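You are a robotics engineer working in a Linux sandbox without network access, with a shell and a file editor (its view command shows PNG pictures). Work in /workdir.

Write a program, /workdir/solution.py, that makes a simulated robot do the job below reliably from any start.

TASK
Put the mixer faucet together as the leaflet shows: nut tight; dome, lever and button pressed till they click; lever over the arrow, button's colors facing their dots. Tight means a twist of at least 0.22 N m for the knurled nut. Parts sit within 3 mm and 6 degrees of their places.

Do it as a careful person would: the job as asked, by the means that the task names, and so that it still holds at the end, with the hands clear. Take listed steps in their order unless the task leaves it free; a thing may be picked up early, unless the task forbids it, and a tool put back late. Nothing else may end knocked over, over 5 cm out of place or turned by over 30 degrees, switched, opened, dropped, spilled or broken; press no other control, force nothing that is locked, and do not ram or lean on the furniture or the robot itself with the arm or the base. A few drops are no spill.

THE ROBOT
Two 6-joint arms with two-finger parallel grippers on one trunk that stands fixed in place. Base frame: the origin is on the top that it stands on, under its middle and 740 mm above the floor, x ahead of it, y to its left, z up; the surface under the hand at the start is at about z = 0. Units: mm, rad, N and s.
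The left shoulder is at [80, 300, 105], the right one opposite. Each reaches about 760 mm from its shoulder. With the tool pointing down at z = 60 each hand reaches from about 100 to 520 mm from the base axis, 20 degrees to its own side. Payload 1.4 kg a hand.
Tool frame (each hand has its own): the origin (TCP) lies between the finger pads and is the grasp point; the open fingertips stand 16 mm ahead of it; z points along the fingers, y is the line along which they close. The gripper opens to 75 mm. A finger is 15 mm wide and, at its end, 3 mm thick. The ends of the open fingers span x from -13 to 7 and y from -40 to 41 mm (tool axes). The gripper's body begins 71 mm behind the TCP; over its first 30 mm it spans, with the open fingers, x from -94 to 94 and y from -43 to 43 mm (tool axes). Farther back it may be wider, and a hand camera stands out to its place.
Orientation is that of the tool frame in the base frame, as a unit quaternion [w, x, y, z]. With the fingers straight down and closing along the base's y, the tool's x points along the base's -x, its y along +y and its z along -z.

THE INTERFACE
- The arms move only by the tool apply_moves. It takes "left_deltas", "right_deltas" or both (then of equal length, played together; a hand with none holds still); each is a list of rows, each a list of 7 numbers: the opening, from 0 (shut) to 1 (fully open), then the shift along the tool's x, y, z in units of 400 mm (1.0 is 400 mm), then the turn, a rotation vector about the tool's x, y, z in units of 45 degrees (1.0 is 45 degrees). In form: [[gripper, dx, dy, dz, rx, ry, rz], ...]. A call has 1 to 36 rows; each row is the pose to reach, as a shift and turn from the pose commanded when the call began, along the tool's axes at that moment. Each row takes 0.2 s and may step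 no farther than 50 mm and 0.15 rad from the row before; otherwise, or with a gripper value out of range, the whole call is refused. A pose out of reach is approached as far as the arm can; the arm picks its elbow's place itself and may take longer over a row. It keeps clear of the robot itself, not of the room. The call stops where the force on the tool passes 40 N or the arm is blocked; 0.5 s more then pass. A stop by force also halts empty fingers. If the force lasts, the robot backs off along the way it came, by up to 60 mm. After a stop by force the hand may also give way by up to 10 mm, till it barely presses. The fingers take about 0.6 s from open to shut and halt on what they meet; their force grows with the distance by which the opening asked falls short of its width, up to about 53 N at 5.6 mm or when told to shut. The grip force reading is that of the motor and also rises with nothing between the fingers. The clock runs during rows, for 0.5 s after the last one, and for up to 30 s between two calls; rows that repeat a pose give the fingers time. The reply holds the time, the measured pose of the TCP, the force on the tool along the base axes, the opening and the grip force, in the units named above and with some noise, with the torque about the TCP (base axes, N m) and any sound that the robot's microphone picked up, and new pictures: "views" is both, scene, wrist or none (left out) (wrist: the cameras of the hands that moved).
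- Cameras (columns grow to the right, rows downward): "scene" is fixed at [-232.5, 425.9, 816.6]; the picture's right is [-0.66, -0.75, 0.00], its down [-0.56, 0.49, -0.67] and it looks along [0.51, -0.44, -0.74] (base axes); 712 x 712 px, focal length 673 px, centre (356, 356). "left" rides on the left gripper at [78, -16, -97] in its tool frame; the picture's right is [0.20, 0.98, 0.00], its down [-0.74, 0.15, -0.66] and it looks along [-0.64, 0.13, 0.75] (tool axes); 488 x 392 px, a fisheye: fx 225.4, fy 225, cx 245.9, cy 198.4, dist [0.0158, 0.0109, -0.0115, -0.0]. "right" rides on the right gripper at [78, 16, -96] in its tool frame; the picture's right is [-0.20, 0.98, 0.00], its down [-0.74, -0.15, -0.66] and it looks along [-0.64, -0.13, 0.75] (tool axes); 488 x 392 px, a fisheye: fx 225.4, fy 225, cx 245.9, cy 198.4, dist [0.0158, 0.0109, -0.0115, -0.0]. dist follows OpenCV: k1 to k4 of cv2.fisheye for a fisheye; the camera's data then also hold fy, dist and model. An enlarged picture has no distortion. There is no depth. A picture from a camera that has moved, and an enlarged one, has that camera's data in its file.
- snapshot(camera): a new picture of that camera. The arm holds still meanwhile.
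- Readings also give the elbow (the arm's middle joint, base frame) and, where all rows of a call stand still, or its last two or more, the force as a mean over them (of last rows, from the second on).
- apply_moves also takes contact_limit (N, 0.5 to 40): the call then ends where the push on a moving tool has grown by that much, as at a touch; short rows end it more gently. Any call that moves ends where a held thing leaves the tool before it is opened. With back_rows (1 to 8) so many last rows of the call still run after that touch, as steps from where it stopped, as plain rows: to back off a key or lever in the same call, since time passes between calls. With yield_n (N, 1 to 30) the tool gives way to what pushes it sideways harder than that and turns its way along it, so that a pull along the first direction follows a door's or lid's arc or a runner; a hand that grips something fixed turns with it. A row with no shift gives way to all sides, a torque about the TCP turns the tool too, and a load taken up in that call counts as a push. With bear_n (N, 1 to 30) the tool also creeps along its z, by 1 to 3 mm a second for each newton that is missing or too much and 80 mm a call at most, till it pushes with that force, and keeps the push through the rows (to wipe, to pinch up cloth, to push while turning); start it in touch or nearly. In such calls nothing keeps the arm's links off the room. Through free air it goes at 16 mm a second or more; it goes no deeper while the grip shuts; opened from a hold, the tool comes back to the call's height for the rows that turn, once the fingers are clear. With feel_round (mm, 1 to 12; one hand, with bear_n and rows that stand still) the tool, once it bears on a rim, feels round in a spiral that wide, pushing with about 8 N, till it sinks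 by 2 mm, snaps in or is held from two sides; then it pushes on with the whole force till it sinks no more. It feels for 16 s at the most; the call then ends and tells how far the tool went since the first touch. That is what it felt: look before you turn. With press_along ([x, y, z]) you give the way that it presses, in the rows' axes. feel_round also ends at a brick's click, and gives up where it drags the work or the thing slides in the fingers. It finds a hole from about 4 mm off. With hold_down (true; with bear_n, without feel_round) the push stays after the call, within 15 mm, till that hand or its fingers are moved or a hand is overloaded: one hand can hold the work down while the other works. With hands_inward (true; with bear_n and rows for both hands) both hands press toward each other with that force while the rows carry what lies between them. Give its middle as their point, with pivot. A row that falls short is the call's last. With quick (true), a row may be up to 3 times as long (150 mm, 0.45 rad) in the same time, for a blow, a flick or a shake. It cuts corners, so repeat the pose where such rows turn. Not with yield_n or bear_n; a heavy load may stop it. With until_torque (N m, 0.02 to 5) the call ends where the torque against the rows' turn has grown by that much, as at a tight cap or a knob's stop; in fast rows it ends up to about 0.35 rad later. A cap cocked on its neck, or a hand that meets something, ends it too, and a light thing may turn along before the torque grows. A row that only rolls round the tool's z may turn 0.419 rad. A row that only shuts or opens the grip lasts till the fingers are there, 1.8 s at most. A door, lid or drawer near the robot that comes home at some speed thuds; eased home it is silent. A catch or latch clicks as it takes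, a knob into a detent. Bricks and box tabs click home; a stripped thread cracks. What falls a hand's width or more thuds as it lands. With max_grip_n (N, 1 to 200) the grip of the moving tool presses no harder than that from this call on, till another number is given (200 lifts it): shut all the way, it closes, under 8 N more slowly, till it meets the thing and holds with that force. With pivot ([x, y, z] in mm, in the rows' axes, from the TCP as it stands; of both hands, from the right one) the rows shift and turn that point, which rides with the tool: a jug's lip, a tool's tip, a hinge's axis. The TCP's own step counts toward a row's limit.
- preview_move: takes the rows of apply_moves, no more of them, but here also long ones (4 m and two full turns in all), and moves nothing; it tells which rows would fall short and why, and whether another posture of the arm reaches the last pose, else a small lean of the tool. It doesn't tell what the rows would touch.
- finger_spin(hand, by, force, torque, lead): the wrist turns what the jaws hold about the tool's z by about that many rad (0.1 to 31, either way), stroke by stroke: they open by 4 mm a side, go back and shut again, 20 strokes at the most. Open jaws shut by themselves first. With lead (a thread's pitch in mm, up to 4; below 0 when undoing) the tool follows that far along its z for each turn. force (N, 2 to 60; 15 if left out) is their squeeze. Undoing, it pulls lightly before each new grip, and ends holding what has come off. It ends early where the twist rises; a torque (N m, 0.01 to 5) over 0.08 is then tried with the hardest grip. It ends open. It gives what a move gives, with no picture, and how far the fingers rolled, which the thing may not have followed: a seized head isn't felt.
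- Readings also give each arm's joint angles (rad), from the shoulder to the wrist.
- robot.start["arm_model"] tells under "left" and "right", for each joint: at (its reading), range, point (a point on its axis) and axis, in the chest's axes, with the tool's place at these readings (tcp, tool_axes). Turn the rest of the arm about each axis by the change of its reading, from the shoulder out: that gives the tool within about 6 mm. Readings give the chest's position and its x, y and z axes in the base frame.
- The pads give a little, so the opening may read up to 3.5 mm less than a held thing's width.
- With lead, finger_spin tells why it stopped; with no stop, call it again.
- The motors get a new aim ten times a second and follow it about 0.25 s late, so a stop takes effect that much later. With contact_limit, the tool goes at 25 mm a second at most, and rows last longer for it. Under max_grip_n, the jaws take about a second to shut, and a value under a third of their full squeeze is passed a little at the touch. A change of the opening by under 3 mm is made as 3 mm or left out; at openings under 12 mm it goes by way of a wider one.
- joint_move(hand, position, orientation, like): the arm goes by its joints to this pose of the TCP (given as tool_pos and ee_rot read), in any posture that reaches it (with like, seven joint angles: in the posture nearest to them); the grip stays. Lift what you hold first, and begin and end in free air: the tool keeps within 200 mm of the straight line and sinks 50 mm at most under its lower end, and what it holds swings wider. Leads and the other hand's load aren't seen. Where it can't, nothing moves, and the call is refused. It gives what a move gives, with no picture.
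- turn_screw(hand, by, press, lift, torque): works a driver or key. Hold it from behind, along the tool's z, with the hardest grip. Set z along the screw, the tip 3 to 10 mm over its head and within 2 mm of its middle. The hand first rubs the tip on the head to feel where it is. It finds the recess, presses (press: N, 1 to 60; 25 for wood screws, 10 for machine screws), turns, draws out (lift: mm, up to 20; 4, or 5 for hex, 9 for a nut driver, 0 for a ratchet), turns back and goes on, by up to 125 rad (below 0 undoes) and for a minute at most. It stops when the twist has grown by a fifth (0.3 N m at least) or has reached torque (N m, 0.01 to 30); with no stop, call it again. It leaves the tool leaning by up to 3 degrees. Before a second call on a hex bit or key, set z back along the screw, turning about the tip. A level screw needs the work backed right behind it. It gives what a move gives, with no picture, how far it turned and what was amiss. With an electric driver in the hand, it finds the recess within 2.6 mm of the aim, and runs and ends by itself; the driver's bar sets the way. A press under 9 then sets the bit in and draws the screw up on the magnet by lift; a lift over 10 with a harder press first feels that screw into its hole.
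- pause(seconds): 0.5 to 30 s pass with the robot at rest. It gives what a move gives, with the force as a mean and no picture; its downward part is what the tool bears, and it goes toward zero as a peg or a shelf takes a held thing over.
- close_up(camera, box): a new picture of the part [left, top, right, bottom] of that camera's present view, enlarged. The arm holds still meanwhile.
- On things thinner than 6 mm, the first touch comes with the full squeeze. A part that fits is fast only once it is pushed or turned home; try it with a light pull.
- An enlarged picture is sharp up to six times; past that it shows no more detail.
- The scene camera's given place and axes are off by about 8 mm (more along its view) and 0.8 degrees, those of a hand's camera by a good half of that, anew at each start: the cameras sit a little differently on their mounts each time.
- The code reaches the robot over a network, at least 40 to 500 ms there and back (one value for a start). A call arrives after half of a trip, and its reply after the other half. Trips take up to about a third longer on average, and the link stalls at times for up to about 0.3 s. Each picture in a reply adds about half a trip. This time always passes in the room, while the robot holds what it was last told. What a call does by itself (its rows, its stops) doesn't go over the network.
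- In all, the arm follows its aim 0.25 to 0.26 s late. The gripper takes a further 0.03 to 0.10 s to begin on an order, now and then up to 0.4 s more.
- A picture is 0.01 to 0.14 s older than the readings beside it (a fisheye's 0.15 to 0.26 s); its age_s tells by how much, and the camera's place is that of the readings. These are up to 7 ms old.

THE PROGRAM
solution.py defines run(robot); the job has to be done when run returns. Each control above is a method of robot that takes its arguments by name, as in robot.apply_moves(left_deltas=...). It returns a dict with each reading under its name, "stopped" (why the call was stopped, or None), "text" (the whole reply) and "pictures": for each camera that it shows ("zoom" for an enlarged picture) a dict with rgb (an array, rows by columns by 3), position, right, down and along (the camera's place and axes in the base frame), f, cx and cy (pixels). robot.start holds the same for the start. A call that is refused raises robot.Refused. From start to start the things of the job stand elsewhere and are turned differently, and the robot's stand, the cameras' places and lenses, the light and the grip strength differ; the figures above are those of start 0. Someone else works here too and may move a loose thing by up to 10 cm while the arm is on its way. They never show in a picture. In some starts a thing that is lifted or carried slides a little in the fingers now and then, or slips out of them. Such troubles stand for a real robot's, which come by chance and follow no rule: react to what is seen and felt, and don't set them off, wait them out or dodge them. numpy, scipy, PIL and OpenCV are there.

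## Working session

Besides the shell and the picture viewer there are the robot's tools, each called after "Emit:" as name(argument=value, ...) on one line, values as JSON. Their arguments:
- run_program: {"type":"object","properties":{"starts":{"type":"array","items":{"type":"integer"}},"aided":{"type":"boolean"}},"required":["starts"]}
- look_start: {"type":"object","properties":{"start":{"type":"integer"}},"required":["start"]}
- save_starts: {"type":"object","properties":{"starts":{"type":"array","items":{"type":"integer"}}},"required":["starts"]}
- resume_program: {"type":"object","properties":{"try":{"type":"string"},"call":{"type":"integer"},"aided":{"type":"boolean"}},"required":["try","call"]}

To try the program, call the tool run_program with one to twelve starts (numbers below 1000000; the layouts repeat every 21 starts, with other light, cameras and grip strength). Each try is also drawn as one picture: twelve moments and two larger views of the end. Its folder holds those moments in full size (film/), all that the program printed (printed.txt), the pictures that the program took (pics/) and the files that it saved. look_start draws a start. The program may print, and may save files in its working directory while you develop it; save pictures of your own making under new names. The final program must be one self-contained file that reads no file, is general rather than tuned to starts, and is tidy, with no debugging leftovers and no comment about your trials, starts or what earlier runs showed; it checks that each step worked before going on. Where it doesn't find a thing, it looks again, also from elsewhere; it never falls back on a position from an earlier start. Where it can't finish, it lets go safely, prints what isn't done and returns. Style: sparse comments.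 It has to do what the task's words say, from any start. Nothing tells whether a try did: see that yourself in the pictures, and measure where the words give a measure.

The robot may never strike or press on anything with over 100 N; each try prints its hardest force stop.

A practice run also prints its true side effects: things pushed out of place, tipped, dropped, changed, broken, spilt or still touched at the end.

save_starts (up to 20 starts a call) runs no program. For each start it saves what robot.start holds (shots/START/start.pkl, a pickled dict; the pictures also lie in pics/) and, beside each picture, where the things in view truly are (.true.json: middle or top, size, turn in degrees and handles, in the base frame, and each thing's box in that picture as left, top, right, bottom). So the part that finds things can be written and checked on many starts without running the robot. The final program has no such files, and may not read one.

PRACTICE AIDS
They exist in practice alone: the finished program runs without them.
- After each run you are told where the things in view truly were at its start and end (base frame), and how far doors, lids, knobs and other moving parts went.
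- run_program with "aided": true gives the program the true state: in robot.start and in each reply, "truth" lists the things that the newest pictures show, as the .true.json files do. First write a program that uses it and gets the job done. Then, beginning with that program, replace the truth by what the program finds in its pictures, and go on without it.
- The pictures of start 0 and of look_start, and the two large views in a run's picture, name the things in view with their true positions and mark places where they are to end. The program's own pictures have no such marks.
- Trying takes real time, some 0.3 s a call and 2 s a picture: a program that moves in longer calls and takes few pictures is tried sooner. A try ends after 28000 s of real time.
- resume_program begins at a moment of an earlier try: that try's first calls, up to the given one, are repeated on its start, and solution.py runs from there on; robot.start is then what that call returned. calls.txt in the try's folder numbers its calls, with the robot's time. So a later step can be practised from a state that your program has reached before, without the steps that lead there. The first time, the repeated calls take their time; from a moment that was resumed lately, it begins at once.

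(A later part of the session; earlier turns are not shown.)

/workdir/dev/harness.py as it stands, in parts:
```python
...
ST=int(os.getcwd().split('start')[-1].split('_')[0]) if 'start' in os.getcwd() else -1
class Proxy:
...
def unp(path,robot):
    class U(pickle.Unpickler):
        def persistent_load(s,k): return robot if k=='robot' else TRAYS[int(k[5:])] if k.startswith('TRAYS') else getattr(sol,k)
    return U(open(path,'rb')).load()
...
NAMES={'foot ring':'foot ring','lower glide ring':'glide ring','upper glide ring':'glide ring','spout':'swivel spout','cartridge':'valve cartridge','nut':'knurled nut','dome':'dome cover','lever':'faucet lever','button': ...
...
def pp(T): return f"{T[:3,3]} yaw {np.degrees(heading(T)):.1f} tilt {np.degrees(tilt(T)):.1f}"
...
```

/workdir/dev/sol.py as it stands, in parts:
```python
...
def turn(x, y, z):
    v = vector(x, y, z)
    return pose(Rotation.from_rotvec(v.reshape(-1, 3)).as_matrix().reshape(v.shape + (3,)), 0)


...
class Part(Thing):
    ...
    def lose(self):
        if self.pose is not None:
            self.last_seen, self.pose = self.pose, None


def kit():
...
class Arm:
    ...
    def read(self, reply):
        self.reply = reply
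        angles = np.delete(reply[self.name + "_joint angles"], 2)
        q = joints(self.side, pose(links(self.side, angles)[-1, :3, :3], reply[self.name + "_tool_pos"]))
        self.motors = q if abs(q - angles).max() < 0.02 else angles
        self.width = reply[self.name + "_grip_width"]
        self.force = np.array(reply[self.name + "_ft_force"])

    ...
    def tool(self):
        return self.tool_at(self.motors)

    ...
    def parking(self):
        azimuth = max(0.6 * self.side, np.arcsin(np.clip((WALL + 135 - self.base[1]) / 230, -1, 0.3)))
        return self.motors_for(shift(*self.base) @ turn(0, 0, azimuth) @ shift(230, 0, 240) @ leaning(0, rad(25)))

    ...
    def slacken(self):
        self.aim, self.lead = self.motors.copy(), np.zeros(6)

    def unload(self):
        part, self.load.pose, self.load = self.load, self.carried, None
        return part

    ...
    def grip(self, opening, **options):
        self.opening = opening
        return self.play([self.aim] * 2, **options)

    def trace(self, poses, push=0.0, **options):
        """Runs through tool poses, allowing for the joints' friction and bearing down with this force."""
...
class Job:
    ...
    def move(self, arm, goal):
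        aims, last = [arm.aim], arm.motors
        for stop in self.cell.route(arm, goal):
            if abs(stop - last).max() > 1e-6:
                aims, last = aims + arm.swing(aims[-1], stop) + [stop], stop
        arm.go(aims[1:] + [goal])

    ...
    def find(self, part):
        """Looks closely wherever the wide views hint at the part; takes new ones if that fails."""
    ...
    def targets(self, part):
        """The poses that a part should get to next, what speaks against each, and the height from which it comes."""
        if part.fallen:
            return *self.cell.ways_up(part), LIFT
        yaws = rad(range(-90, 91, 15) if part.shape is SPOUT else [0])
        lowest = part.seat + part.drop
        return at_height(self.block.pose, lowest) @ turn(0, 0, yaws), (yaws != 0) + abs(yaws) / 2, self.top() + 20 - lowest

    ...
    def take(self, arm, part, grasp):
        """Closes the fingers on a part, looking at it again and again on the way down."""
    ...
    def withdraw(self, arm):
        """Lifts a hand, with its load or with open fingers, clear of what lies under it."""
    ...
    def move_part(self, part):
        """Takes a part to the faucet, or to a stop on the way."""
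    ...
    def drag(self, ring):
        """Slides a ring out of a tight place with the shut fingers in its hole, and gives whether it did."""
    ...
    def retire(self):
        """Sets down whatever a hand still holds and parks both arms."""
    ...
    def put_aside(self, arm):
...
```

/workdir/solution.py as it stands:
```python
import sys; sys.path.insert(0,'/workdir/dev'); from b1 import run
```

```bash
cd /workdir/dev; cat > d1.py <<'EOF'
"""drop test"""
from harness import *
import traceback
ORDER={26:[7,4,8,2,5,6,0,1,7,4,8,5],31:[4,8,7,5,6,2,0,4,8,7,3,6],35:[8,2,5,7,4,6,0,8,2,5,7,4],40:[2,7,4,8,6,5,1,0,2,7,4,8],29:[5,6,0,7,8,4,2,5,6,7,8,4]}
def load(robot):
    for f in sorted(glob.glob(f'/workdir/runs/03[69]_start{ST}/ck_*.pkl'),key=lambda f:float(f.split('ck_')[1][:-4])):
        n,job=unp(f,robot)
        if all(p.pose is not None for p in job.parts): break
    for p,q in zip(job.parts,kit()):
        for k,v in vars(q).items():
            if k!='pose': setattr(p,k,v)
    for a in job.arms: a.read(robot.start); a.slacken()
    job.block=job.cell.block
    for a in job.arms: job.move(a,a.parking())
    return job
def recover(job,part):
    """as mount, till the part is in a hand on its way to the faucet"""
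    for k in range(10):
        try:
            for a in job.arms: job.withdraw(a)
            if part.pose is None: job.find(part); print('FOUND',part.name,pp(part.pose),[(t['centre'],t['yaw'],t['tilt']) for t in job.robot.truth or [] if t['name']==NAMES[part.name]])
            if part.fallen or any(a.load for a in job.arms): t=time.time(); job.move_part(part); continue
            if not part.keyed and job.drag(part): continue
            plan=job.cell.plan(part,*job.targets(part))
            if not plan: print('NO PLAN'); part.lose(); continue
            arm,grasp,goal=plan
            job.take(arm,part,grasp); job.withdraw(arm); return arm,k
        except Trouble as e: print('TROUBLE',part.name,e)
    return None,k
def run(robot):
    robot=Proxy(robot); job=load(robot); dice=np.random.default_rng(ST); t0=time.time(); dead=set()
    for i in ORDER[ST]:
        if time.time()-t0>1500: break
        if i in dead: continue
        part=job.parts[i]; t=time.time()
        try:
            arm,k=recover(job,part)
            if not arm: print('RESULT',part.name,'cannot take'); dead.add(i); continue
            arm.trace(arm.tool@turn(0,dice.normal()*.15,0))
            print('DROP',part.name,pp(arm.carried)); arm.unload().lose(); arm.grip(arm.width+6); arm.grip(0); t=time.time()
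            arm,k=recover(job,part)
            print('RESULT',part.name,'ok' if arm else 'FAILED',k,round(time.time()-t))
            if arm: job.put_aside(arm)
            else: dead.add(i); job.retire()
        except Missing as e: print('RESULT',part.name,'MISSING',round(time.time()-t)); dead.add(i)
        except Exception: traceback.print_exc(file=sys.stdout); job.retire()
EOF
cd ..; echo "import sys; sys.path.insert(0,'/workdir/dev'); from d1 import run" > solution.py
```

```text
(no output)
```

Emit:
run_program(starts=[26,31,35,40,29], aided=true)

```text
start 26: the program ran to its end; ended at 1843 s after 870 calls; force stops 0; side effects: none; picture: runs/041_start26/film.png
truly, at the start (base frame, mm): foot ring middle [184.0, 225.0, 6.0], turned -69.0 degrees; glide ring middle [294.0, 380.0, 15.0], turned -90.0 degrees; glide ring middle [293.0, 292.0, 15.0], turned -90.0 degrees; swivel spout middle [377.0, 307.0, 57.0], turned 180.0 degrees; valve cartridge middle [302.0, -189.0, 42.0], turned 145.0 degrees; knurled nut middle [357.0, -277.0, 18.0], turned -162.0 degrees; dome cover middle [376.0, -400.0, 13.0], turned 89.0 degrees; faucet lever middle [273.0, -371.0, 15.0], turned -70.0 degrees; hot and cold button middle [173.0, -227.0, 7.0], turned -64.0 degrees; parts tray middle [335.0, 292.0, 37.0], turned -90.0 degrees; parts tray middle [320.0, -298.0, 11.0], turned -90.0 degrees; leaflet middle [556.0, -89.0, 133.0], turned -79.0 degrees; faucet block middle [315.0, -13.0, 61.0], turned -90.0 degrees
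truly, at the end (base frame, mm): foot ring middle [174.0, 226.0, 6.0], turned -8.0 degrees; glide ring middle [309.0, 211.0, 6.0], turned -150.0 degrees; glide ring middle [293.0, 293.0, 15.0], turned -91.0 degrees; swivel spout middle [137.0, 134.0, 29.0], turned -105.0 degrees; knurled nut middle [143.0, -118.0, 14.0], turned -132.0 degrees; dome cover middle [189.0, -179.0, 9.0], turned 128.0 degrees; faucet lever middle [207.0, -50.0, 9.0], turned 26.0 degrees; hot and cold button middle [295.0, -221.0, 11.0], turned -10.0 degrees; parts tray middle [335.0, 294.0, 37.0], turned -90.0 degrees; parts tray middle [320.0, -297.0, 11.0], turned -90.0 degrees

start 31: the program ran to its end; ended at 1581 s after 843 calls; force stops 0; side effects: none; picture: runs/041_start31/film.png
truly, at the start (base frame, mm): foot ring middle [137.0, 199.0, 6.0], turned -52.0 degrees; glide ring middle [278.0, 260.0, 15.0], turned -90.0 degrees; glide ring middle [278.0, 172.0, 15.0], turned -90.0 degrees; swivel spout middle [341.0, 52.0, 31.0], turned 65.0 degrees; valve cartridge middle [372.0, -313.0, 42.0], turned -94.0 degrees; knurled nut middle [319.0, -377.0, 18.0], turned -87.0 degrees; dome cover middle [322.0, -472.0, 13.0], turned -48.0 degrees; faucet lever middle [229.0, -450.0, 12.0], turned 23.0 degrees; hot and cold button middle [296.0, -300.0, 11.0], turned 4.0 degrees; parts tray middle [320.0, 172.0, 37.0], turned -90.0 degrees; parts tray middle [325.0, -398.0, 11.0], turned -94.0 degrees; leaflet middle [561.0, -179.0, 133.0], turned -93.0 degrees; faucet block middle [315.0, -113.0, 61.0], turned -90.0 degrees
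truly, at the end (base frame, mm): foot ring middle [137.0, 199.0, 6.0], turned -52.0 degrees; glide ring middle [277.0, 262.0, 15.0], turned -90.0 degrees; glide ring middle [278.0, 174.0, 15.0], turned -90.0 degrees; swivel spout middle [176.0, -38.0, 28.0], turned -44.0 degrees; valve cartridge middle [224.0, 10.0, 40.0], turned -51.0 degrees; knurled nut middle [190.0, -114.0, 14.0], turned -37.0 degrees; dome cover middle [206.0, -247.0, 9.0], turned -80.0 degrees; faucet lever middle [176.0, -509.0, 14.0], turned -160.0 degrees; hot and cold button middle [192.0, 67.0, 7.0], turned -9.0 degrees; parts tray middle [320.0, 174.0, 37.0], turned -90.0 degrees; parts tray middle [325.0, -398.0, 11.0], turned -95.0 degrees; faucet block middle [315.0, -113.0, 61.0], turned -90.0 degrees; leaflet middle [561.0, -179.0, 133.0], turned -93.0 degrees
  r = _umath_linalg.det(a, signature=signature)

start 35: the program ran to its end; ended at 1307 s after 406 calls; force stops 0; side effects: none; picture: runs/041_start35/film.png
truly, at the start (base frame, mm): foot ring middle [206.0, 394.0, 6.0], turned 20.0 degrees; glide ring middle [259.0, 469.0, 15.0], turned -73.0 degrees; glide ring middle [285.0, 385.0, 15.0], turned -73.0 degrees; swivel spout middle [380.0, 422.0, 32.0], turned -171.0 degrees; valve cartridge middle [314.0, -161.0, 42.0], turned 86.0 degrees; knurled nut middle [370.0, -211.0, 18.0], turned -93.0 degrees; dome cover middle [370.0, -315.0, 13.0], turned 45.0 degrees; faucet lever middle [122.0, -91.0, 9.0], turned -140.0 degrees; hot and cold button middle [142.0, -178.0, 7.0], turned 3.0 degrees; parts tray middle [325.0, 398.0, 37.0], turned -73.0 degrees; parts tray middle [328.0, -208.0, 11.0], turned -93.0 degrees; faucet block middle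 [315.0, 87.0, 61.0], turned -90.0 degrees; leaflet middle [573.0, 119.0, 133.0], turned -86.0 degrees
truly, at the end (base frame, mm): foot ring middle [206.0, 394.0, 6.0], turned 20.0 degrees; glide ring middle [259.0, 469.0, 15.0], turned -73.0 degrees; glide ring middle [285.0, 385.0, 15.0], turned -73.0 degrees; swivel spout middle [380.0, 422.0, 32.0], turned -171.0 degrees; valve cartridge middle [314.0, -161.0, 42.0], turned 86.0 degrees; knurled nut middle [370.0, -211.0, 18.0], turned -93.0 degrees; dome cover middle [370.0, -315.0, 13.0], turned 45.0 degrees; faucet lever middle [122.0, -91.0, 9.0], turned -140.0 degrees; hot and cold button middle [76.0, -87.0, 7.0], turned 74.0 degrees; parts tray middle [325.0, 398.0, 37.0], turned -73.0 degrees; parts tray middle [328.0, -208.0, 11.0], turned -93.0 degrees; faucet block middle [315.0, 87.0, 61.0], turned -90.0 degrees; leaflet middle [573.0, 119.0, 133.0], turned -86.0 degrees

start 40: the program ran to its end; ended at 1676 s after 631 calls; force stops 0; side effects: none; picture: runs/041_start40/film.png
truly, at the start (base frame, mm): foot ring middle [147.0, 71.0, 6.0], turned 91.0 degrees; glide ring middle [281.0, 270.0, 15.0], turned -88.0 degrees; glide ring middle [284.0, 182.0, 15.0], turned -88.0 degrees; swivel spout middle [367.0, 200.0, 57.0], turned -178.0 degrees; valve cartridge middle [336.0, -295.0, 42.0], turned -77.0 degrees; knurled nut middle [378.0, -375.0, 18.0], turned -94.0 degrees; dome cover middle [371.0, -463.0, 13.0], turned -94.0 degrees; faucet lever middle [290.0, -452.0, 19.0], turned 24.0 degrees; hot and cold button middle [227.0, -345.0, 7.0], turned 120.0 degrees; parts tray middle [336.0, -372.0, 11.0], turned -94.0 degrees; parts tray middle [326.0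, 183.0, 37.0], turned -88.0 degrees; faucet block middle [315.0, -113.0, 61.0], turned -90.0 degrees; leaflet middle [536.0, 9.0, 133.0], turned -88.0 degrees
truly, at the end (base frame, mm): foot ring middle [147.0, 71.0, 6.0], turned 91.0 degrees; glide ring middle [281.0, 270.0, 15.0], turned -88.0 degrees; glide ring middle [284.0, 182.0, 15.0], turned -88.0 degrees; swivel spout middle [161.0, 61.0, 28.0], turned -133.0 degrees; knurled nut middle [378.0, -376.0, 18.0], turned -94.0 degrees; dome cover middle [372.0, -464.0, 13.0], turned -94.0 degrees; faucet lever middle [178.0, -76.0, 9.0], turned -159.0 degrees; faucet block middle [315.0, -113.0, 61.0], turned -90.0 degrees; parts tray middle [336.0, -373.0, 11.0], turned -94.0 degrees; parts tray middle [326.0, 183.0, 37.0], turned -88.0 degrees; leaflet middle [536.0, 9.0, 133.0], turned -88.0 degrees

start 29: the program ran to its end; ended at 3123 s after 1088 calls; force stops 0; side effects: none; picture: runs/041_start29/film.png
truly, at the start (base frame, mm): foot ring middle [148.0, 479.0, 6.0], turned -2.0 degrees; glide ring middle [297.0, 483.0, 15.0], turned -94.0 degrees; glide ring middle [291.0, 396.0, 15.0], turned -94.0 degrees; swivel spout middle [376.0, 405.0, 57.0], turned 176.0 degrees; valve cartridge middle [338.0, -151.0, 42.0], turned -52.0 degrees; knurled nut middle [369.0, -216.0, 18.0], turned -88.0 degrees; dome cover middle [386.0, -318.0, 13.0], turned 34.0 degrees; faucet lever middle [286.0, -271.0, 19.0], turned 2.0 degrees; hot and cold button middle [255.0, -160.0, 11.0], turned 66.0 degrees; parts tray middle [327.0, -217.0, 11.0], turned -88.0 degrees; parts tray middle [333.0, 393.0, 37.0], turned -94.0 degrees; faucet block middle [315.0, 87.0, 61.0],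 turned -90.0 degrees; leaflet middle [553.0, 40.0, 133.0], turned -93.0 degrees
truly, at the end (base frame, mm): foot ring middle [142.0, 29.0, 6.0], turned 123.0 degrees; glide ring middle [297.0, 483.0, 15.0], turned -94.0 degrees; glide ring middle [291.0, 396.0, 15.0], turned -94.0 degrees; swivel spout middle [185.0, 47.0, 30.0], turned 160.0 degrees; valve cartridge middle [218.0, 221.0, 38.0], turned -7.0 degrees; knurled nut middle [222.0, -32.0, 14.0], turned -53.0 degrees; dome cover middle [189.0, 86.0, 9.0], turned 117.0 degrees; faucet lever middle [134.0, 109.0, 15.0], turned -17.0 degrees; hot and cold button middle [190.0, -108.0, 7.0], turned 110.0 degrees; faucet block middle [315.0, 87.0, 61.0], turned -90.0 degrees; leaflet middle [553.0, 40.0, 133.0], turned -93.0 degrees; parts tray middle [327.0, -217.0, 11.0], turned -88.0 degrees; parts tray middle [333.0, 393.0, 37.0], turned -94.0 degrees
```

```bash
cd /workdir; for s in 26 31 35 40 29; do echo "== $s"; grep -E "^(DROP|RESULT|FOUND|TROUBLE|NO PLAN|Traceback|[A-Za-z]*Error)|spare" runs/041_start$s/log.txt | cut -c1-150; done
```

```text
== 26
DROP lever [  -1.92 -340.74   84.9 ] yaw 19.7 tilt 24.3
FOUND lever [  -2.61 -346.3     2.62] yaw 21.6 tilt 0.7 [([278.0, -371.0, 19.0], -69.0, 0)]
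RESULT lever ok 0 43
DROP cartridge [   3.7  -193.12   92.73] yaw -126.3 tilt 24.9
FOUND cartridge [   6.41 -196.72    4.  ] yaw -126.8 tilt 0.5 [([322.0, -208.0, 42.0], 142.0, 0)]
RESULT cartridge ok 0 32
Traceback (most recent call last):
DROP spout [ 54.48 264.24  78.4 ] yaw -91.0 tilt 12.1
FOUND spout [ 49.78 282.26   2.35] yaw -96.3 tilt 1.4 [([370.0, 327.0, 57.0], 174.0, 1)]
RESULT spout ok 0 35
DROP nut [  32.99 -263.64   81.37] yaw -90.3 tilt 12.0
FOUND nut [  24.45 -263.26    3.2 ] yaw -57.5 tilt 0.9 [([339.0, -277.0, 18.0], -164.0, 0)]
TROUBLE nut the nut is no longer there
FOUND nut [   2.31 -188.15    3.65] yaw 162.0 tilt 1.1 [([318.0, -203.0, 18.0], -170.0, 0)]
RESULT nut ok 1 52
FOUND dome [  39.38 -365.02    3.01] yaw -46.3 tilt 1.1 [([353.0, -377.0, 13.0], 87.0, 0)]
DROP dome [  38.26 -366.72   84.37] yaw -46.1 tilt 2.4
FOUND dome [  41.36 -371.85    3.63] yaw -80.1 tilt 1.1 [([357.0, -383.0, 13.0], 87.0, 0)]
RESULT dome ok 0 26
DROP foot ring [-134.2   237.08   73.01] yaw 14.4 tilt 1.2
FOUND foot ring [-134.31  237.32    1.43] yaw 90.2 tilt 0.1 [([181.0, 224.0, 6.0], -68.0, 0)]
RESULT foot ring ok 0 34
DROP lower glide ring [-19.03 393.84  85.95] yaw 91.7 tilt 2.0
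FOUND lower glide ring [-18.93 392.82  13.47] yaw -120.1 tilt 0.4 [([295.0, 380.0, 15.0], -91.0, 0), ([293.0, 293.0, 15.0], -91.0, 0)]
RESULT lower glide ring ok 0 31
DROP lever [-126.55   -5.85   80.54] yaw 41.4 tilt 7.2
FOUND lever [-134.69   -3.52   34.15] yaw 32.2 tilt 171.1 [([152.0, -38.0, 10.0], -55.0, 14)]
lever right 3.5 spare 15 h 10.0 [ -20.   -210.     20.81] yaw 180.0 tilt 85.0 lean -56.0
TROUBLE lever the lever is no longer there
FOUND lever [-130.89   -1.21    3.68] yaw 34.7 tilt 14.2 [([152.0, -38.0, 10.0], -55.0, 14)]
RESULT lever ok 1 52
DROP cartridge [-175.61   50.99   82.76] yaw 0.9 tilt 6.8
FOUND cartridge [-196.34   72.67   15.95] yaw 41.1 tilt 87.6 [([93.0, 86.0, 16.0], -140.0, 90)]
cartridge left 4.4 spare 15 h 46.0 [ -20. -210.    4.] yaw -80.0 tilt 0.0 lean 60.0
TROUBLE cartridge the left hand does not get down
cartridge left 5.0 spare 15 h 46.0 [-170.   75.    0.] yaw -100.0 tilt 0.0 lean -52.0
TROUBLE cartridge the left hand does not get down
cartridge right 7.9 spare 15 h 51.0 [-170.     75.     17.04] yaw 58.4 tilt 89.8 lean 64.0
TROUBLE cartridge the cartridge is no longer there
FOUND cartridge [-195.13   71.86   16.74] yaw -142.2 tilt 90.2 [([96.0, 88.0, 16.0], -142.0, 90)]
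cartridge right 7.6 spare 15 h 51.0 [-170.     75.     17.31] yaw -122.2 tilt 90.2 lean 64.0
FOUND cartridge [-167.54   75.79   17.7 ] yaw 60.0 tilt 89.4 [([114.0, 80.0, 16.0], -120.0, 90)]
cartridge left 3.2 spare 15 h 46.0 [ -20. -210.    4.] yaw 180.0 tilt 0.0 lean 60.0
FOUND cartridge [ -19.86 -207.95    4.57] yaw -176.5 tilt 0.6 [([297.0, -221.0, 42.0], 90.0, 0)]
RESULT cartridge ok 5 547
DROP button [-125.6   -71.42   80.51] yaw -22.3 tilt 0.4
FOUND button [-109.94 -131.01    1.31] yaw 120.6 tilt 1.2 [([205.0, -144.0, 7.0], 30.0, 180)]
TROUBLE button the button lies the other way round
button right 5.3 spare 15 h 9.0 [ -20.   -210.     16.54] yaw 80.8 tilt 179.2 lean -8.0
FOUND button [ -20.3  -208.96    4.99] yaw 80.3 tilt 0.3 [([295.0, -221.0, 11.0], -10.0, 180)]
TROUBLE button the button lies the other way round
button right 3.0 spare 15 h 8.0 [ -20.   -210.     15.13] yaw 139.9 tilt 114.0 lean 24.0
TROUBLE button the button lies the other way round
TROUBLE button the button lies the other way round
button right 3.0 spare 15 h 8.0 [ -20.   -210.     15.13] yaw -100.1 tilt 114.0 lean 24.0
TROUBLE button the button lies the other way round
TROUBLE button the button lies the other way round
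button right 3.0 spare 15 h 8.0 [ -20.   -210.     15.13] yaw -120.2 tilt 114.0 lean 24.0
TROUBLE button the button lies the other way round
TROUBLE button the button lies the other way round
button right 3.0 spare 15 h 8.0 [ -20.   -210.     15.13] yaw 139.8 tilt 114.0 lean 24.0
TROUBLE button the button lies the other way round
RESULT button FAILED 9 511
== 31
DROP cartridge [  61.45 -197.61   84.1 ] yaw -4.2 tilt 3.0
FOUND cartridge [  73.85 -189.2     4.54] yaw -2.9 tilt 0.6 [([387.0, -302.0, 42.0], -95.0, 0)]
RESULT cartridge ok 0 31
DROP button [ -21.58 -187.02   82.46] yaw 93.4 tilt 2.3
FOUND button [ -18.65 -187.99    3.84] yaw 93.9 tilt 0.1 [([296.0, -301.0, 11.0], 4.0, 0)]
RESULT button ok 0 32
DROP lever [-104.53 -298.9    81.91] yaw 112.9 tilt 11.8
FOUND lever [-153.84 -355.39   29.17] yaw 113.4 tilt 177.8 [([175.0, -501.0, 14.0], -157.0, 178)]
lever right 4.8 spare 15 h 12.0 [-125.      0.     25.27] yaw 20.2 tilt 109.0 lean 24.0
TROUBLE lever the right hand does not get down
lever right 5.0 spare 15 h 12.0 [-125.     -0.     25.11] yaw 99.9 tilt 109.0 lean 24.0
lever right 6.1 spare 15 h 17.0 [-152.36 -353.99   21.64] yaw 110.9 tilt 174.7 lean 19.0
TROUBLE lever the right hand does not get down
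lever right 6.0 spare 15 h 17.0 [-152.36 -353.99   21.64] yaw 110.9 tilt 174.7 lean 18.0
TROUBLE lever the right hand does not get down
lever right 5.7 spare 15 h 16.0 [-152.36 -353.99   21.64] yaw 110.9 tilt 174.7 lean 16.0
TROUBLE lever the right hand does not get down
lever right 5.6 spare 15 h 17.0 [-152.36 -353.99   21.64] yaw 110.9 tilt 174.7 lean 17.0
TROUBLE lever the right hand does not get down
lever right 5.7 spare 15 h 17.0 [-152.36 -353.99   21.64] yaw 110.9 tilt 174.7 lean 17.0
TROUBLE lever the right hand does not get down
lever right 6.2 spare 15 h 18.0 [-152.36 -353.99   21.64] yaw 110.9 tilt 174.7 lean 16.0
TROUBLE lever the right hand does not get down
lever right 5.5 spare 15 h 17.0 [-152.36 -353.99   21.64] yaw 110.9 tilt 174.7 lean 16.0
TROUBLE lever the right hand does not get down
lever right 5.0 spare 15 h 14.0 [-152.36 -353.99   21.64] yaw 110.9 tilt 174.7 lean 15.0
TROUBLE lever the right hand does not get down
RESULT lever FAILED 9 539
DROP nut [   3.23 -267.     83.1 ] yaw -107.9 tilt 6.6
FOUND nut [   0.23 -241.64    3.52] yaw -90.0 tilt 0.8 [([316.0, -354.0, 18.0], -87.0, 0)]
RESULT nut ok 0 28
DROP dome [   4.11 -359.45   84.7 ] yaw -86.3 tilt 5.9
FOUND dome [   0.65 -362.35    3.73] yaw -107.6 tilt 0.5 [([316.0, -474.0, 13.0], -48.0, 0)]
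RESULT dome ok 0 28
DROP spout [-49.92 200.62  81.8 ] yaw 155.0 tilt 36.9
FOUND spout [-53.51 199.3   17.  ] yaw 155.7 tilt 32.3 [([333.0, 56.0, 31.0], 65.0, 32)]
RESULT spout ok 0 37
TROUBLE foot ring no hand can move the foot ring
FOUND foot ring [ 2.73  1.19 43.36] yaw 167.5 tilt 28.3 [([137.0, 199.0, 6.0], -52.0, 0)]
Traceback (most recent call last):
cartridge left 7.7 spare 15 h 15.0 [-109.95  105.3     0.75] yaw 40.0 tilt 0.2 lean 36.0
TROUBLE cartridge the fingers missed the cartridge
RESULT cartridge MISSING 477
NO PLAN
FOUND button [-124.17  180.64    1.95] yaw 81.1 tilt 0.6 [([192.0, 67.0, 7.0], -9.0, 0)]
NO PLAN
FOUND button [-122.36  182.16    1.78] yaw 81.4 tilt 0.7 [([192.0, 67.0, 7.0], -9.0, 0)]
NO PLAN
FOUND button [-122.7   182.27    2.38] yaw 82.6 tilt 2.0 [([192.0, 67.0, 7.0], -9.0, 0)]
NO PLAN
FOUND button [-123.81  181.85    2.32] yaw 82.0 tilt 1.2 [([192.0, 67.0, 7.0], -9.0, 0)]
NO PLAN
FOUND button [-122.18  179.32   -0.85] yaw 80.7 tilt 1.1 [([192.0, 67.0, 7.0], -9.0, 0)]
NO PLAN
FOUND button [-122.55  181.3     1.7 ] yaw 81.4 tilt 0.5 [([192.0, 67.0, 7.0], -9.0, 0)]
NO PLAN
FOUND button [-123.88  180.62    1.57] yaw 81.2 tilt 0.7 [([192.0, 67.0, 7.0], -9.0, 0)]
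NO PLAN
FOUND button [-123.51  178.66   -0.67] yaw 81.2 tilt 0.6 [([192.0, 67.0, 7.0], -9.0, 0)]
NO PLAN
FOUND button [-122.52  181.22    1.62] yaw 81.7 tilt 0.4 [([192.0, 67.0, 7.0], -9.0, 0)]
NO PLAN
RESULT button cannot take
== 35
DROP button [-176.47 -262.99   85.78] yaw 92.8 tilt 9.2
FOUND button [ -1.15   2.21 170.48] yaw -93.9 tilt 46.6 [([76.0, -87.0, 7.0], 74.0, 180)]
TROUBLE button out of the right arm's reach
NO PLAN
FOUND button [ -1.1   -2.6  184.34] yaw 75.6 tilt 50.2 [([76.0, -87.0, 7.0], 74.0, 180)]
TROUBLE button the button is no longer there
FOUND button [ -4.71   6.07 172.31] yaw -79.3 tilt 47.9 [([76.0, -87.0, 7.0], 74.0, 180)]
TROUBLE button out of the right arm's reach
TROUBLE button the button lies the other way round
button left 2.0 spare 15 h 4.0 [-80. 135.  -0.] yaw -140.0 tilt 0.0 lean -28.0
TROUBLE button the button is no longer there
FOUND button [ -7.59  -1.71 179.47] yaw 117.9 tilt 48.4 [([76.0, -87.0, 7.0], 74.0, 180)]
NO PLAN
FOUND button [ -8.67  -0.43 173.4 ] yaw 62.7 tilt 47.4 [([76.0, -87.0, 7.0], 74.0, 180)]
TROUBLE button out of the left arm's reach
TROUBLE button the button lies the other way round
button left 2.1 spare 15 h 4.0 [-80. 135.   0.] yaw -20.0 tilt 0.0 lean -28.0
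TROUBLE button the button is no longer there
RESULT button FAILED 9 315
NO PLAN
FOUND spout [ 76.94 257.    16.18] yaw -80.5 tilt 30.4 [([380.0, 422.0, 32.0], -171.0, 31)]
NO PLAN
FOUND spout [ 77.5  258.48  16.91] yaw -80.1 tilt 30.5 [([380.0, 422.0, 32.0], -171.0, 31)]
NO PLAN
FOUND spout [ 76.77 256.61  17.67] yaw -80.9 tilt 30.9 [([380.0, 422.0, 32.0], -171.0, 31)]
NO PLAN
FOUND spout [ 76.98 259.    16.07] yaw -80.4 tilt 30.6 [([380.0, 422.0, 32.0], -171.0, 31)]
NO PLAN
FOUND spout [ 77.03 257.36  16.21] yaw -80.8 tilt 30.5 [([380.0, 422.0, 32.0], -171.0, 31)]
NO PLAN
FOUND spout [ 77.09 257.13  16.  ] yaw -80.5 tilt 30.6 [([380.0, 422.0, 32.0], -171.0, 31)]
NO PLAN
FOUND spout [ 77.48 257.13  16.12] yaw -80.3 tilt 30.3 [([380.0, 422.0, 32.0], -171.0, 31)]
NO PLAN
FOUND spout [ 77.81 257.17  16.27] yaw -80.1 tilt 30.3 [([380.0, 422.0, 32.0], -171.0, 31)]
NO PLAN
FOUND spout [ 77.34 258.8   16.39] yaw -79.5 tilt 30.1 [([380.0, 422.0, 32.0], -171.0, 31)]
NO PLAN
RESULT spout cannot take
NO PLAN
FOUND nut [  54.22 -297.39    3.8 ] yaw -40.2 tilt 0.8 [([370.0, -211.0, 18.0], -93.0, 0)]
NO PLAN
FOUND nut [  54.3  -298.74    3.4 ] yaw -169.7 tilt 0.8 [([370.0, -211.0, 18.0], -93.0, 0)]
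NO PLAN
FOUND nut [  54.28 -298.87    3.76] yaw -134.6 tilt 0.5 [([370.0, -211.0, 18.0], -93.0, 0)]
NO PLAN
FOUND nut [  54.75 -298.45    3.6 ] yaw 48.0 tilt 0.9 [([370.0, -211.0, 18.0], -93.0, 0)]
NO PLAN
FOUND nut [  55.28 -298.44    3.81] yaw -13.7 tilt 1.2 [([370.0, -211.0, 18.0], -93.0, 0)]
NO PLAN
FOUND nut [  54.01 -298.89    3.91] yaw 13.3 tilt 0.6 [([370.0, -211.0, 18.0], -93.0, 0)]
NO PLAN
FOUND nut [  54.82 -298.37    3.53] yaw -10.8 tilt 1.1 [([370.0, -211.0, 18.0], -93.0, 0)]
NO PLAN
FOUND nut [  54.34 -298.8     3.84] yaw 3.7 tilt 0.9 [([370.0, -211.0, 18.0], -93.0, 0)]
NO PLAN
FOUND nut [  54.43 -298.63    3.72] yaw 18.3 tilt 0.8 [([370.0, -211.0, 18.0], -93.0, 0)]
NO PLAN
RESULT nut cannot take
NO PLAN
FOUND lever [-168.17 -208.81    3.25] yaw -50.2 tilt 14.2 [([122.0, -91.0, 9.0], -140.0, 14)]
NO PLAN
FOUND lever [-168.37 -209.61    3.54] yaw -50.3 tilt 14.4 [([122.0, -91.0, 9.0], -140.0, 14)]
NO PLAN
FOUND lever [-168.61 -208.13    3.14] yaw -50.1 tilt 14.2 [([122.0, -91.0, 9.0], -140.0, 14)]
NO PLAN
FOUND lever [-169.17 -208.45    3.41] yaw -48.8 tilt 14.2 [([122.0, -91.0, 9.0], -140.0, 14)]
NO PLAN
FOUND lever [-166.18 -208.66    4.75] yaw -49.8 tilt 14.4 [([122.0, -91.0, 9.0], -140.0, 14)]
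NO PLAN
FOUND lever [-168.52 -209.38    2.97] yaw -50.4 tilt 14.2 [([122.0, -91.0, 9.0], -140.0, 14)]
NO PLAN
FOUND lever [-166.43 -209.34    3.72] yaw -49.8 tilt 14.7 [([122.0, -91.0, 9.0], -140.0, 14)]
NO PLAN
FOUND lever [-168.66 -208.37    3.45] yaw -50.0 tilt 14.2 [([122.0, -91.0, 9.0], -140.0, 14)]
NO PLAN
FOUND lever [-168.76 -208.04    3.03] yaw -50.2 tilt 14.1 [([122.0, -91.0, 9.0], -140.0, 14)]
NO PLAN
RESULT lever cannot take
NO PLAN
FOUND cartridge [  -2.4  -247.82    4.28] yaw -177.7 tilt 0.3 [([314.0, -161.0, 42.0], 86.0, 0)]
NO PLAN
FOUND cartridge [  -2.21 -247.67    4.39] yaw 175.1 tilt 0.5 [([314.0, -161.0, 42.0], 86.0, 0)]
NO PLAN
FOUND cartridge [  -3.45 -246.39    4.04] yaw 176.2 tilt 0.6 [([314.0, -161.0, 42.0], 86.0, 0)]
NO PLAN
FOUND cartridge [  -2.42 -248.04    3.71] yaw 176.2 tilt 0.5 [([314.0, -161.0, 42.0], 86.0, 0)]
NO PLAN
FOUND cartridge [  -2.21 -247.48    3.7 ] yaw 174.6 tilt 0.4 [([314.0, -161.0, 42.0], 86.0, 0)]
NO PLAN
FOUND cartridge [  -1.92 -247.89    4.32] yaw 176.0 tilt 0.4 [([314.0, -161.0, 42.0], 86.0, 0)]
NO PLAN
FOUND cartridge [  -3.97 -246.57    3.34] yaw 176.2 tilt 0.4 [([314.0, -161.0, 42.0], 86.0, 0)]
NO PLAN
FOUND cartridge [  -2.04 -247.22    3.28] yaw 175.9 tilt 0.4 [([314.0, -161.0, 42.0], 86.0, 0)]
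NO PLAN
FOUND cartridge [  -2.71 -247.36    4.15] yaw 177.4 tilt 0.3 [([314.0, -161.0, 42.0], 86.0, 0)]
NO PLAN
RESULT cartridge cannot take
NO PLAN
FOUND dome [  55.79 -405.33    2.63] yaw -89.4 tilt 1.1 [([370.0, -315.0, 13.0], 45.0, 0)]
NO PLAN
FOUND dome [  55.26 -405.4     3.44] yaw -91.7 tilt 1.0 [([370.0, -315.0, 13.0], 45.0, 0)]
NO PLAN
FOUND dome [  55.65 -403.16    2.86] yaw -73.0 tilt 0.9 [([370.0, -315.0, 13.0], 45.0, 0)]
NO PLAN
FOUND dome [  55.6  -403.58    2.74] yaw -78.8 tilt 1.0 [([370.0, -315.0, 13.0], 45.0, 0)]
NO PLAN
FOUND dome [  55.73 -405.3     3.41] yaw -90.2 tilt 1.0 [([370.0, -315.0, 13.0], 45.0, 0)]
NO PLAN
FOUND dome [  55.55 -403.47    2.89] yaw -47.2 tilt 0.8 [([370.0, -315.0, 13.0], 45.0, 0)]
NO PLAN
FOUND dome [  54.99 -403.65    3.18] yaw -55.1 tilt 1.0 [([370.0, -315.0, 13.0], 45.0, 0)]
NO PLAN
FOUND dome [  55.79 -402.52    3.34] yaw -68.1 tilt 0.8 [([370.0, -315.0, 13.0], 45.0, 0)]
NO PLAN
FOUND dome [  55.61 -404.15    3.1 ] yaw -63.7 tilt 1.0 [([370.0, -315.0, 13.0], 45.0, 0)]
NO PLAN
RESULT dome cannot take
NO PLAN
FOUND foot ring [-109.04  305.41    1.48] yaw 133.5 tilt 0.3 [([206.0, 394.0, 6.0], 20.0, 0)]
NO PLAN
FOUND foot ring [-108.91  305.63    1.22] yaw 129.2 tilt 0.3 [([206.0, 394.0, 6.0], 20.0, 0)]
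NO PLAN
FOUND foot ring [-108.55  305.71    0.86] yaw 173.5 tilt 0.4 [([206.0, 394.0, 6.0], 20.0, 0)]
NO PLAN
FOUND foot ring [-108.24  305.26    0.58] yaw -71.5 tilt 0.5 [([206.0, 394.0, 6.0], 20.0, 0)]
NO PLAN
FOUND foot ring [-109.04  305.49    1.27] yaw -153.5 tilt 0.2 [([206.0, 394.0, 6.0], 20.0, 0)]
NO PLAN
FOUND foot ring [-109.07  305.5     1.33] yaw 91.4 tilt 0.2 [([206.0, 394.0, 6.0], 20.0, 0)]
NO PLAN
FOUND foot ring [-108.39  305.75    1.31] yaw 103.6 tilt 0.5 [([206.0, 394.0, 6.0], 20.0, 0)]
NO PLAN
FOUND foot ring [-108.65  305.61    1.03] yaw -162.7 tilt 0.4 [([206.0, 394.0, 6.0], 20.0, 0)]
NO PLAN
FOUND foot ring [-109.01  305.44    1.63] yaw -158.3 tilt 0.2 [([206.0, 394.0, 6.0], 20.0, 0)]
NO PLAN
RESULT foot ring cannot take
== 40
DROP spout [ 51.46 249.42  81.83] yaw -88.0 tilt 9.8
FOUND spout [ 61.22 266.82   5.16] yaw -85.1 tilt 0.6 [([371.0, 213.0, 57.0], -175.0, 0)]
RESULT spout ok 0 55
DROP lever [ -39.75 -305.36   84.34] yaw 114.0 tilt 7.7
FOUND lever [ -39.04 -303.74   34.33] yaw 110.7 tilt 177.1 [([289.0, -453.0, 19.0], 20.0, 0)]
lever right 4.8 spare 15 h 12.0 [  -5.   -300.     24.27] yaw -60.0 tilt 97.0 lean 40.0
TROUBLE lever the right hand does not get down
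lever right 5.4 spare 15 h 12.0 [-125.     -0.     25.17] yaw 100.7 tilt 108.8 lean 24.0
TROUBLE lever the right hand does not get down
lever right 4.8 spare 15 h 11.0 [-125.     -0.     16.81] yaw 100.0 tilt 85.0 lean 48.0
TROUBLE lever the lever is no longer there
FOUND lever [ -37.34 -308.78    2.42] yaw 110.4 tilt 0.2 [([291.0, -455.0, 19.0], 20.0, 0)]
RESULT lever ok 3 151
DROP cartridge [  27.41 -177.6    85.82] yaw 12.8 tilt 6.0
FOUND cartridge [  31.79 -166.44    3.86] yaw 15.2 tilt 0.6 [([345.0, -280.0, 42.0], -75.0, 0)]
RESULT cartridge ok 0 27
TROUBLE button the button is no longer there
FOUND button [-154.75 -232.76    3.26] yaw -148.3 tilt 0.7 [([160.0, -349.0, 7.0], 122.0, 0)]
DROP button [-156.19 -234.15   83.38] yaw -148.5 tilt 6.4
FOUND button [-196.77 -134.14    1.43] yaw -147.8 tilt 0.5 [([119.0, -247.0, 7.0], 122.0, 0)]
NO PLAN
FOUND button [-196.61 -134.27    1.76] yaw -148.3 tilt 0.8 [([119.0, -247.0, 7.0], 122.0, 0)]
NO PLAN
FOUND button [-197.11 -135.52    0.07] yaw -148.7 tilt 1.3 [([119.0, -247.0, 7.0], 122.0, 0)]
NO PLAN
FOUND button [-197.46 -134.62    1.26] yaw -148.3 tilt 0.7 [([119.0, -247.0, 7.0], 122.0, 0)]
NO PLAN
FOUND button [-197.1  -134.33    0.98] yaw -147.9 tilt 0.4 [([119.0, -247.0, 7.0], 122.0, 0)]
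NO PLAN
FOUND button [-197.22 -134.54    1.62] yaw -148.5 tilt 1.0 [([119.0, -247.0, 7.0], 122.0, 0)]
NO PLAN
FOUND button [-197.18 -132.98    2.12] yaw -147.6 tilt 0.3 [([119.0, -247.0, 7.0], 122.0, 0)]
TROUBLE button the left hand does not get down
NO PLAN
FOUND button [-196.93 -134.43    1.53] yaw -148.0 tilt 0.6 [([119.0, -247.0, 7.0], 122.0, 0)]
NO PLAN
FOUND button [-196.13 -135.47   -0.56] yaw -148.5 tilt 1.3 [([119.0, -247.0, 7.0], 122.0, 0)]
NO PLAN
RESULT button FAILED 9 187
NO PLAN
FOUND dome [  57.09 -351.05    2.96] yaw -67.0 tilt 0.9 [([372.0, -464.0, 13.0], -94.0, 0)]
NO PLAN
FOUND dome [  56.55 -351.25    3.17] yaw -65.0 tilt 0.6 [([372.0, -464.0, 13.0], -94.0, 0)]
NO PLAN
FOUND dome [  58.07 -350.38    2.91] yaw -8.5 tilt 0.9 [([372.0, -464.0, 13.0], -94.0, 0)]
NO PLAN
FOUND dome [  57.02 -350.94    2.94] yaw -58.3 tilt 0.8 [([372.0, -464.0, 13.0], -94.0, 0)]
NO PLAN
FOUND dome [  57.57 -349.78    3.23] yaw 62.1 tilt 0.6 [([372.0, -464.0, 13.0], -94.0, 0)]
NO PLAN
FOUND dome [  56.93 -351.75    3.16] yaw -89.9 tilt 0.8 [([372.0, -464.0, 13.0], -94.0, 0)]
NO PLAN
FOUND dome [  56.63 -352.92    2.92] yaw -101.9 tilt 0.9 [([372.0, -464.0, 13.0], -94.0, 0)]
NO PLAN
FOUND dome [  56.61 -350.77    3.72] yaw -29.5 tilt 0.8 [([372.0, -464.0, 13.0], -94.0, 0)]
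NO PLAN
FOUND dome [  57.44 -351.36    2.9 ] yaw 35.2 tilt 1.0 [([372.0, -464.0, 13.0], -94.0, 0)]
NO PLAN
RESULT dome cannot take
NO PLAN
FOUND nut [  63.37 -262.25    3.77] yaw -71.1 tilt 1.1 [([378.0, -376.0, 18.0], -94.0, 0)]
NO PLAN
FOUND nut [  63.6  -261.27    3.24] yaw -20.2 tilt 1.1 [([378.0, -376.0, 18.0], -94.0, 0)]
NO PLAN
FOUND nut [  63.04 -263.38    3.64] yaw -81.4 tilt 1.3 [([378.0, -376.0, 18.0], -94.0, 0)]
NO PLAN
FOUND nut [  62.87 -262.21    4.26] yaw -96.1 tilt 0.6 [([378.0, -376.0, 18.0], -94.0, 0)]
NO PLAN
FOUND nut [  62.44 -263.16    4.26] yaw -79.5 tilt 1.0 [([378.0, -376.0, 18.0], -94.0, 0)]
NO PLAN
FOUND nut [  63.07 -263.44    4.26] yaw -31.5 tilt 1.0 [([378.0, -376.0, 18.0], -94.0, 0)]
NO PLAN
FOUND nut [  63.36 -263.26    3.54] yaw -40.4 tilt 1.1 [([378.0, -376.0, 18.0], -94.0, 0)]
NO PLAN
FOUND nut [  63.2  -261.11    4.05] yaw -80.2 tilt 1.1 [([378.0, -376.0, 18.0], -94.0, 0)]
NO PLAN
FOUND nut [  62.65 -263.13    4.11] yaw -43.3 tilt 0.9 [([378.0, -376.0, 18.0], -94.0, 0)]
NO PLAN
RESULT nut cannot take
NO PLAN
FOUND lower glide ring [-32.95 384.19  13.4 ] yaw -75.1 tilt 0.4 [([281.0, 270.0, 15.0], -88.0, 0), ([284.0, 182.0, 15.0], -88.0, 0)]
NO PLAN
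FOUND lower glide ring [-33.72 384.27  14.05] yaw 53.3 tilt 0.5 [([281.0, 270.0, 15.0], -88.0, 0), ([284.0, 182.0, 15.0], -88.0, 0)]
NO PLAN
FOUND lower glide ring [-33.37 383.17  13.89] yaw -81.4 tilt 0.3 [([281.0, 270.0, 15.0], -88.0, 0), ([284.0, 182.0, 15.0], -88.0, 0)]
NO PLAN
FOUND lower glide ring [-33.29 384.07  13.64] yaw 75.1 tilt 0.2 [([281.0, 270.0, 15.0], -88.0, 0), ([284.0, 182.0, 15.0], -88.0, 0)]
NO PLAN
FOUND lower glide ring [-33.07 382.3   13.  ] yaw -31.4 tilt 0.5 [([281.0, 270.0, 15.0], -88.0, 0), ([284.0, 182.0, 15.0], -88.0, 0)]
NO PLAN
FOUND lower glide ring [-33.34 383.18  13.92] yaw -10.9 tilt 0.4 [([281.0, 270.0, 15.0], -88.0, 0), ([284.0, 182.0, 15.0], -88.0, 0)]
NO PLAN
FOUND lower glide ring [-32.99 384.87  13.83] yaw 43.0 tilt 0.4 [([281.0, 270.0, 15.0], -88.0, 0), ([284.0, 182.0, 15.0], -88.0, 0)]
NO PLAN
FOUND lower glide ring [-33.44 383.88  13.87] yaw 32.6 tilt 0.5 [([281.0, 270.0, 15.0], -88.0, 0), ([284.0, 182.0, 15.0], -88.0, 0)]
NO PLAN
FOUND lower glide ring [-33.87 384.22  13.95] yaw -50.7 tilt 0.3 [([281.0, 270.0, 15.0], -88.0, 0), ([284.0, 182.0, 15.0], -88.0, 0)]
NO PLAN
RESULT lower glide ring cannot take
NO PLAN
FOUND foot ring [-4.34  3.04 43.81] yaw 141.0 tilt 32.4 [([147.0, 71.0, 6.0], 91.0, 0)]
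NO PLAN
RESULT foot ring MISSING 618
== 29
DROP nut [  49.71 -301.59   81.5 ] yaw -7.9 tilt 1.7
FOUND nut [  49.93 -300.68    4.28] yaw 5.2 tilt 1.0 [([366.0, -215.0, 18.0], -88.0, 0)]
RESULT nut ok 0 27
FOUND dome [  46.43 -386.83    3.04] yaw -93.5 tilt 1.1 [([361.0, -298.0, 13.0], 27.0, 0)]
DROP dome [  44.05 -387.26   80.94] yaw -93.5 tilt 1.0
FOUND dome [  43.52 -387.18    3.11] yaw -90.0 tilt 0.9 [([359.0, -299.0, 13.0], 27.0, 0)]
RESULT dome ok 0 33
DROP foot ring [-164.47  392.62   82.43] yaw -139.0 tilt 1.1
FOUND foot ring [-164.15  390.87    0.33] yaw 173.9 tilt 0.6 [([150.0, 478.0, 6.0], -2.0, 0)]
RESULT foot ring ok 0 35
DROP lever [ -31.88 -318.97   80.45] yaw 91.9 tilt 1.2
FOUND lever [ -30.63 -320.08    2.76] yaw 93.3 tilt 1.0 [([286.0, -271.0, 19.0], 4.0, 0)]
RESULT lever ok 0 39
button right 4.6 spare 15 h 8.0 [ -20.   -285.     15.35] yaw -41.8 tilt 114.0 lean -32.0
TROUBLE button the button lies the other way round
DROP button [ -60.96 -247.19   82.42] yaw 155.7 tilt 1.1
FOUND button [ -60.39 -247.31    5.17] yaw 154.9 tilt 0.6 [([254.0, -161.0, 11.0], 66.0, 0)]
RESULT button ok 0 28
DROP cartridge [  25.31 -236.76   73.07] yaw 38.8 tilt 1.0
FOUND cartridge [  23.85 -236.14    5.31] yaw 38.7 tilt 0.7 [([338.0, -152.0, 42.0], -51.0, 0)]
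RESULT cartridge ok 0 43
DROP spout [ 51.49 258.79  73.92] yaw -96.4 tilt 4.2
FOUND spout [ 58.4  268.81   2.55] yaw -89.8 tilt 1.0 [([373.0, 414.0, 57.0], -180.0, 0)]
RESULT spout ok 0 34
TROUBLE nut the nut is no longer there
FOUND nut [ -92.73 -118.3    -0.97] yaw 35.1 tilt 0.9 [([222.0, -32.0, 14.0], -53.0, 0)]
TROUBLE nut the nut is no longer there
FOUND nut [ -93.49 -117.82    0.44] yaw 168.9 tilt 0.5 [([222.0, -32.0, 14.0], -53.0, 0)]
TROUBLE nut the nut is no longer there
FOUND nut [ -93.25 -117.53   -0.79] yaw -48.5 tilt 1.2 [([222.0, -32.0, 14.0], -53.0, 0)]
TROUBLE nut the nut is no longer there
FOUND nut [ -93.08 -118.45    1.22] yaw 17.6 tilt 0.9 [([222.0, -32.0, 14.0], -53.0, 0)]
TROUBLE nut the nut is no longer there
FOUND nut [ -92.9  -119.54    0.75] yaw 153.3 tilt 0.3 [([222.0, -32.0, 14.0], -53.0, 0)]
TROUBLE nut the nut is no longer there
FOUND nut [ -94.19 -116.68   -0.89] yaw 35.8 tilt 1.4 [([222.0, -32.0, 14.0], -53.0, 0)]
TROUBLE nut the nut is no longer there
FOUND nut [ -94.31 -117.74   -0.26] yaw -108.1 tilt 1.0 [([222.0, -32.0, 14.0], -53.0, 0)]
TROUBLE nut the nut is no longer there
FOUND nut [ -93.57 -117.13   -1.19] yaw 111.1 tilt 1.0 [([222.0, -32.0, 14.0], -53.0, 0)]
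TROUBLE nut the nut is no longer there
FOUND nut [ -92.36 -119.36   -0.12] yaw -109.1 tilt 0.6 [([222.0, -32.0, 14.0], -53.0, 0)]
TROUBLE nut the nut is no longer there
RESULT nut cannot take
NO PLAN
FOUND dome [ -5.7   -0.62 136.67] yaw -81.4 tilt 58.2 [([189.0, 86.0, 9.0], 117.0, 0)]
TROUBLE dome no hand can move the dome
FOUND dome [ -3.6   -9.7  129.16] yaw -86.8 tilt 33.0 [([189.0, 86.0, 9.0], 117.0, 0)]
TROUBLE dome the dome is no longer there
FOUND dome [ -4.34   3.87 137.36] yaw -82.9 tilt 40.9 [([189.0, 86.0, 9.0], 117.0, 0)]
NO PLAN
FOUND dome [  5.27 -10.64 139.59] yaw -127.4 tilt 35.2 [([189.0, 86.0, 9.0], 117.0, 0)]
TROUBLE dome the dome is no longer there
FOUND dome [ -96.25 -115.17    6.18] yaw 81.7 tilt 2.6 [([189.0, 86.0, 9.0], 117.0, 0)]
NO PLAN
FOUND dome [-126.69   -0.64    0.23] yaw -25.3 tilt 0.6 [([189.0, 86.0, 9.0], 117.0, 0)]
NO PLAN
FOUND dome [-126.4    -0.57    0.75] yaw -27.6 tilt 0.6 [([189.0, 86.0, 9.0], 117.0, 0)]
NO PLAN
FOUND dome [ -8.7   -4.5  140.89] yaw 13.9 tilt 62.2 [([189.0, 86.0, 9.0], 117.0, 0)]
TROUBLE dome no hand can move the dome
FOUND dome [  1.12  -6.02 129.63] yaw 27.8 tilt 33.7 [([189.0, 86.0, 9.0], 117.0, 0)]
TROUBLE dome the dome is no longer there
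RESULT dome cannot take
```

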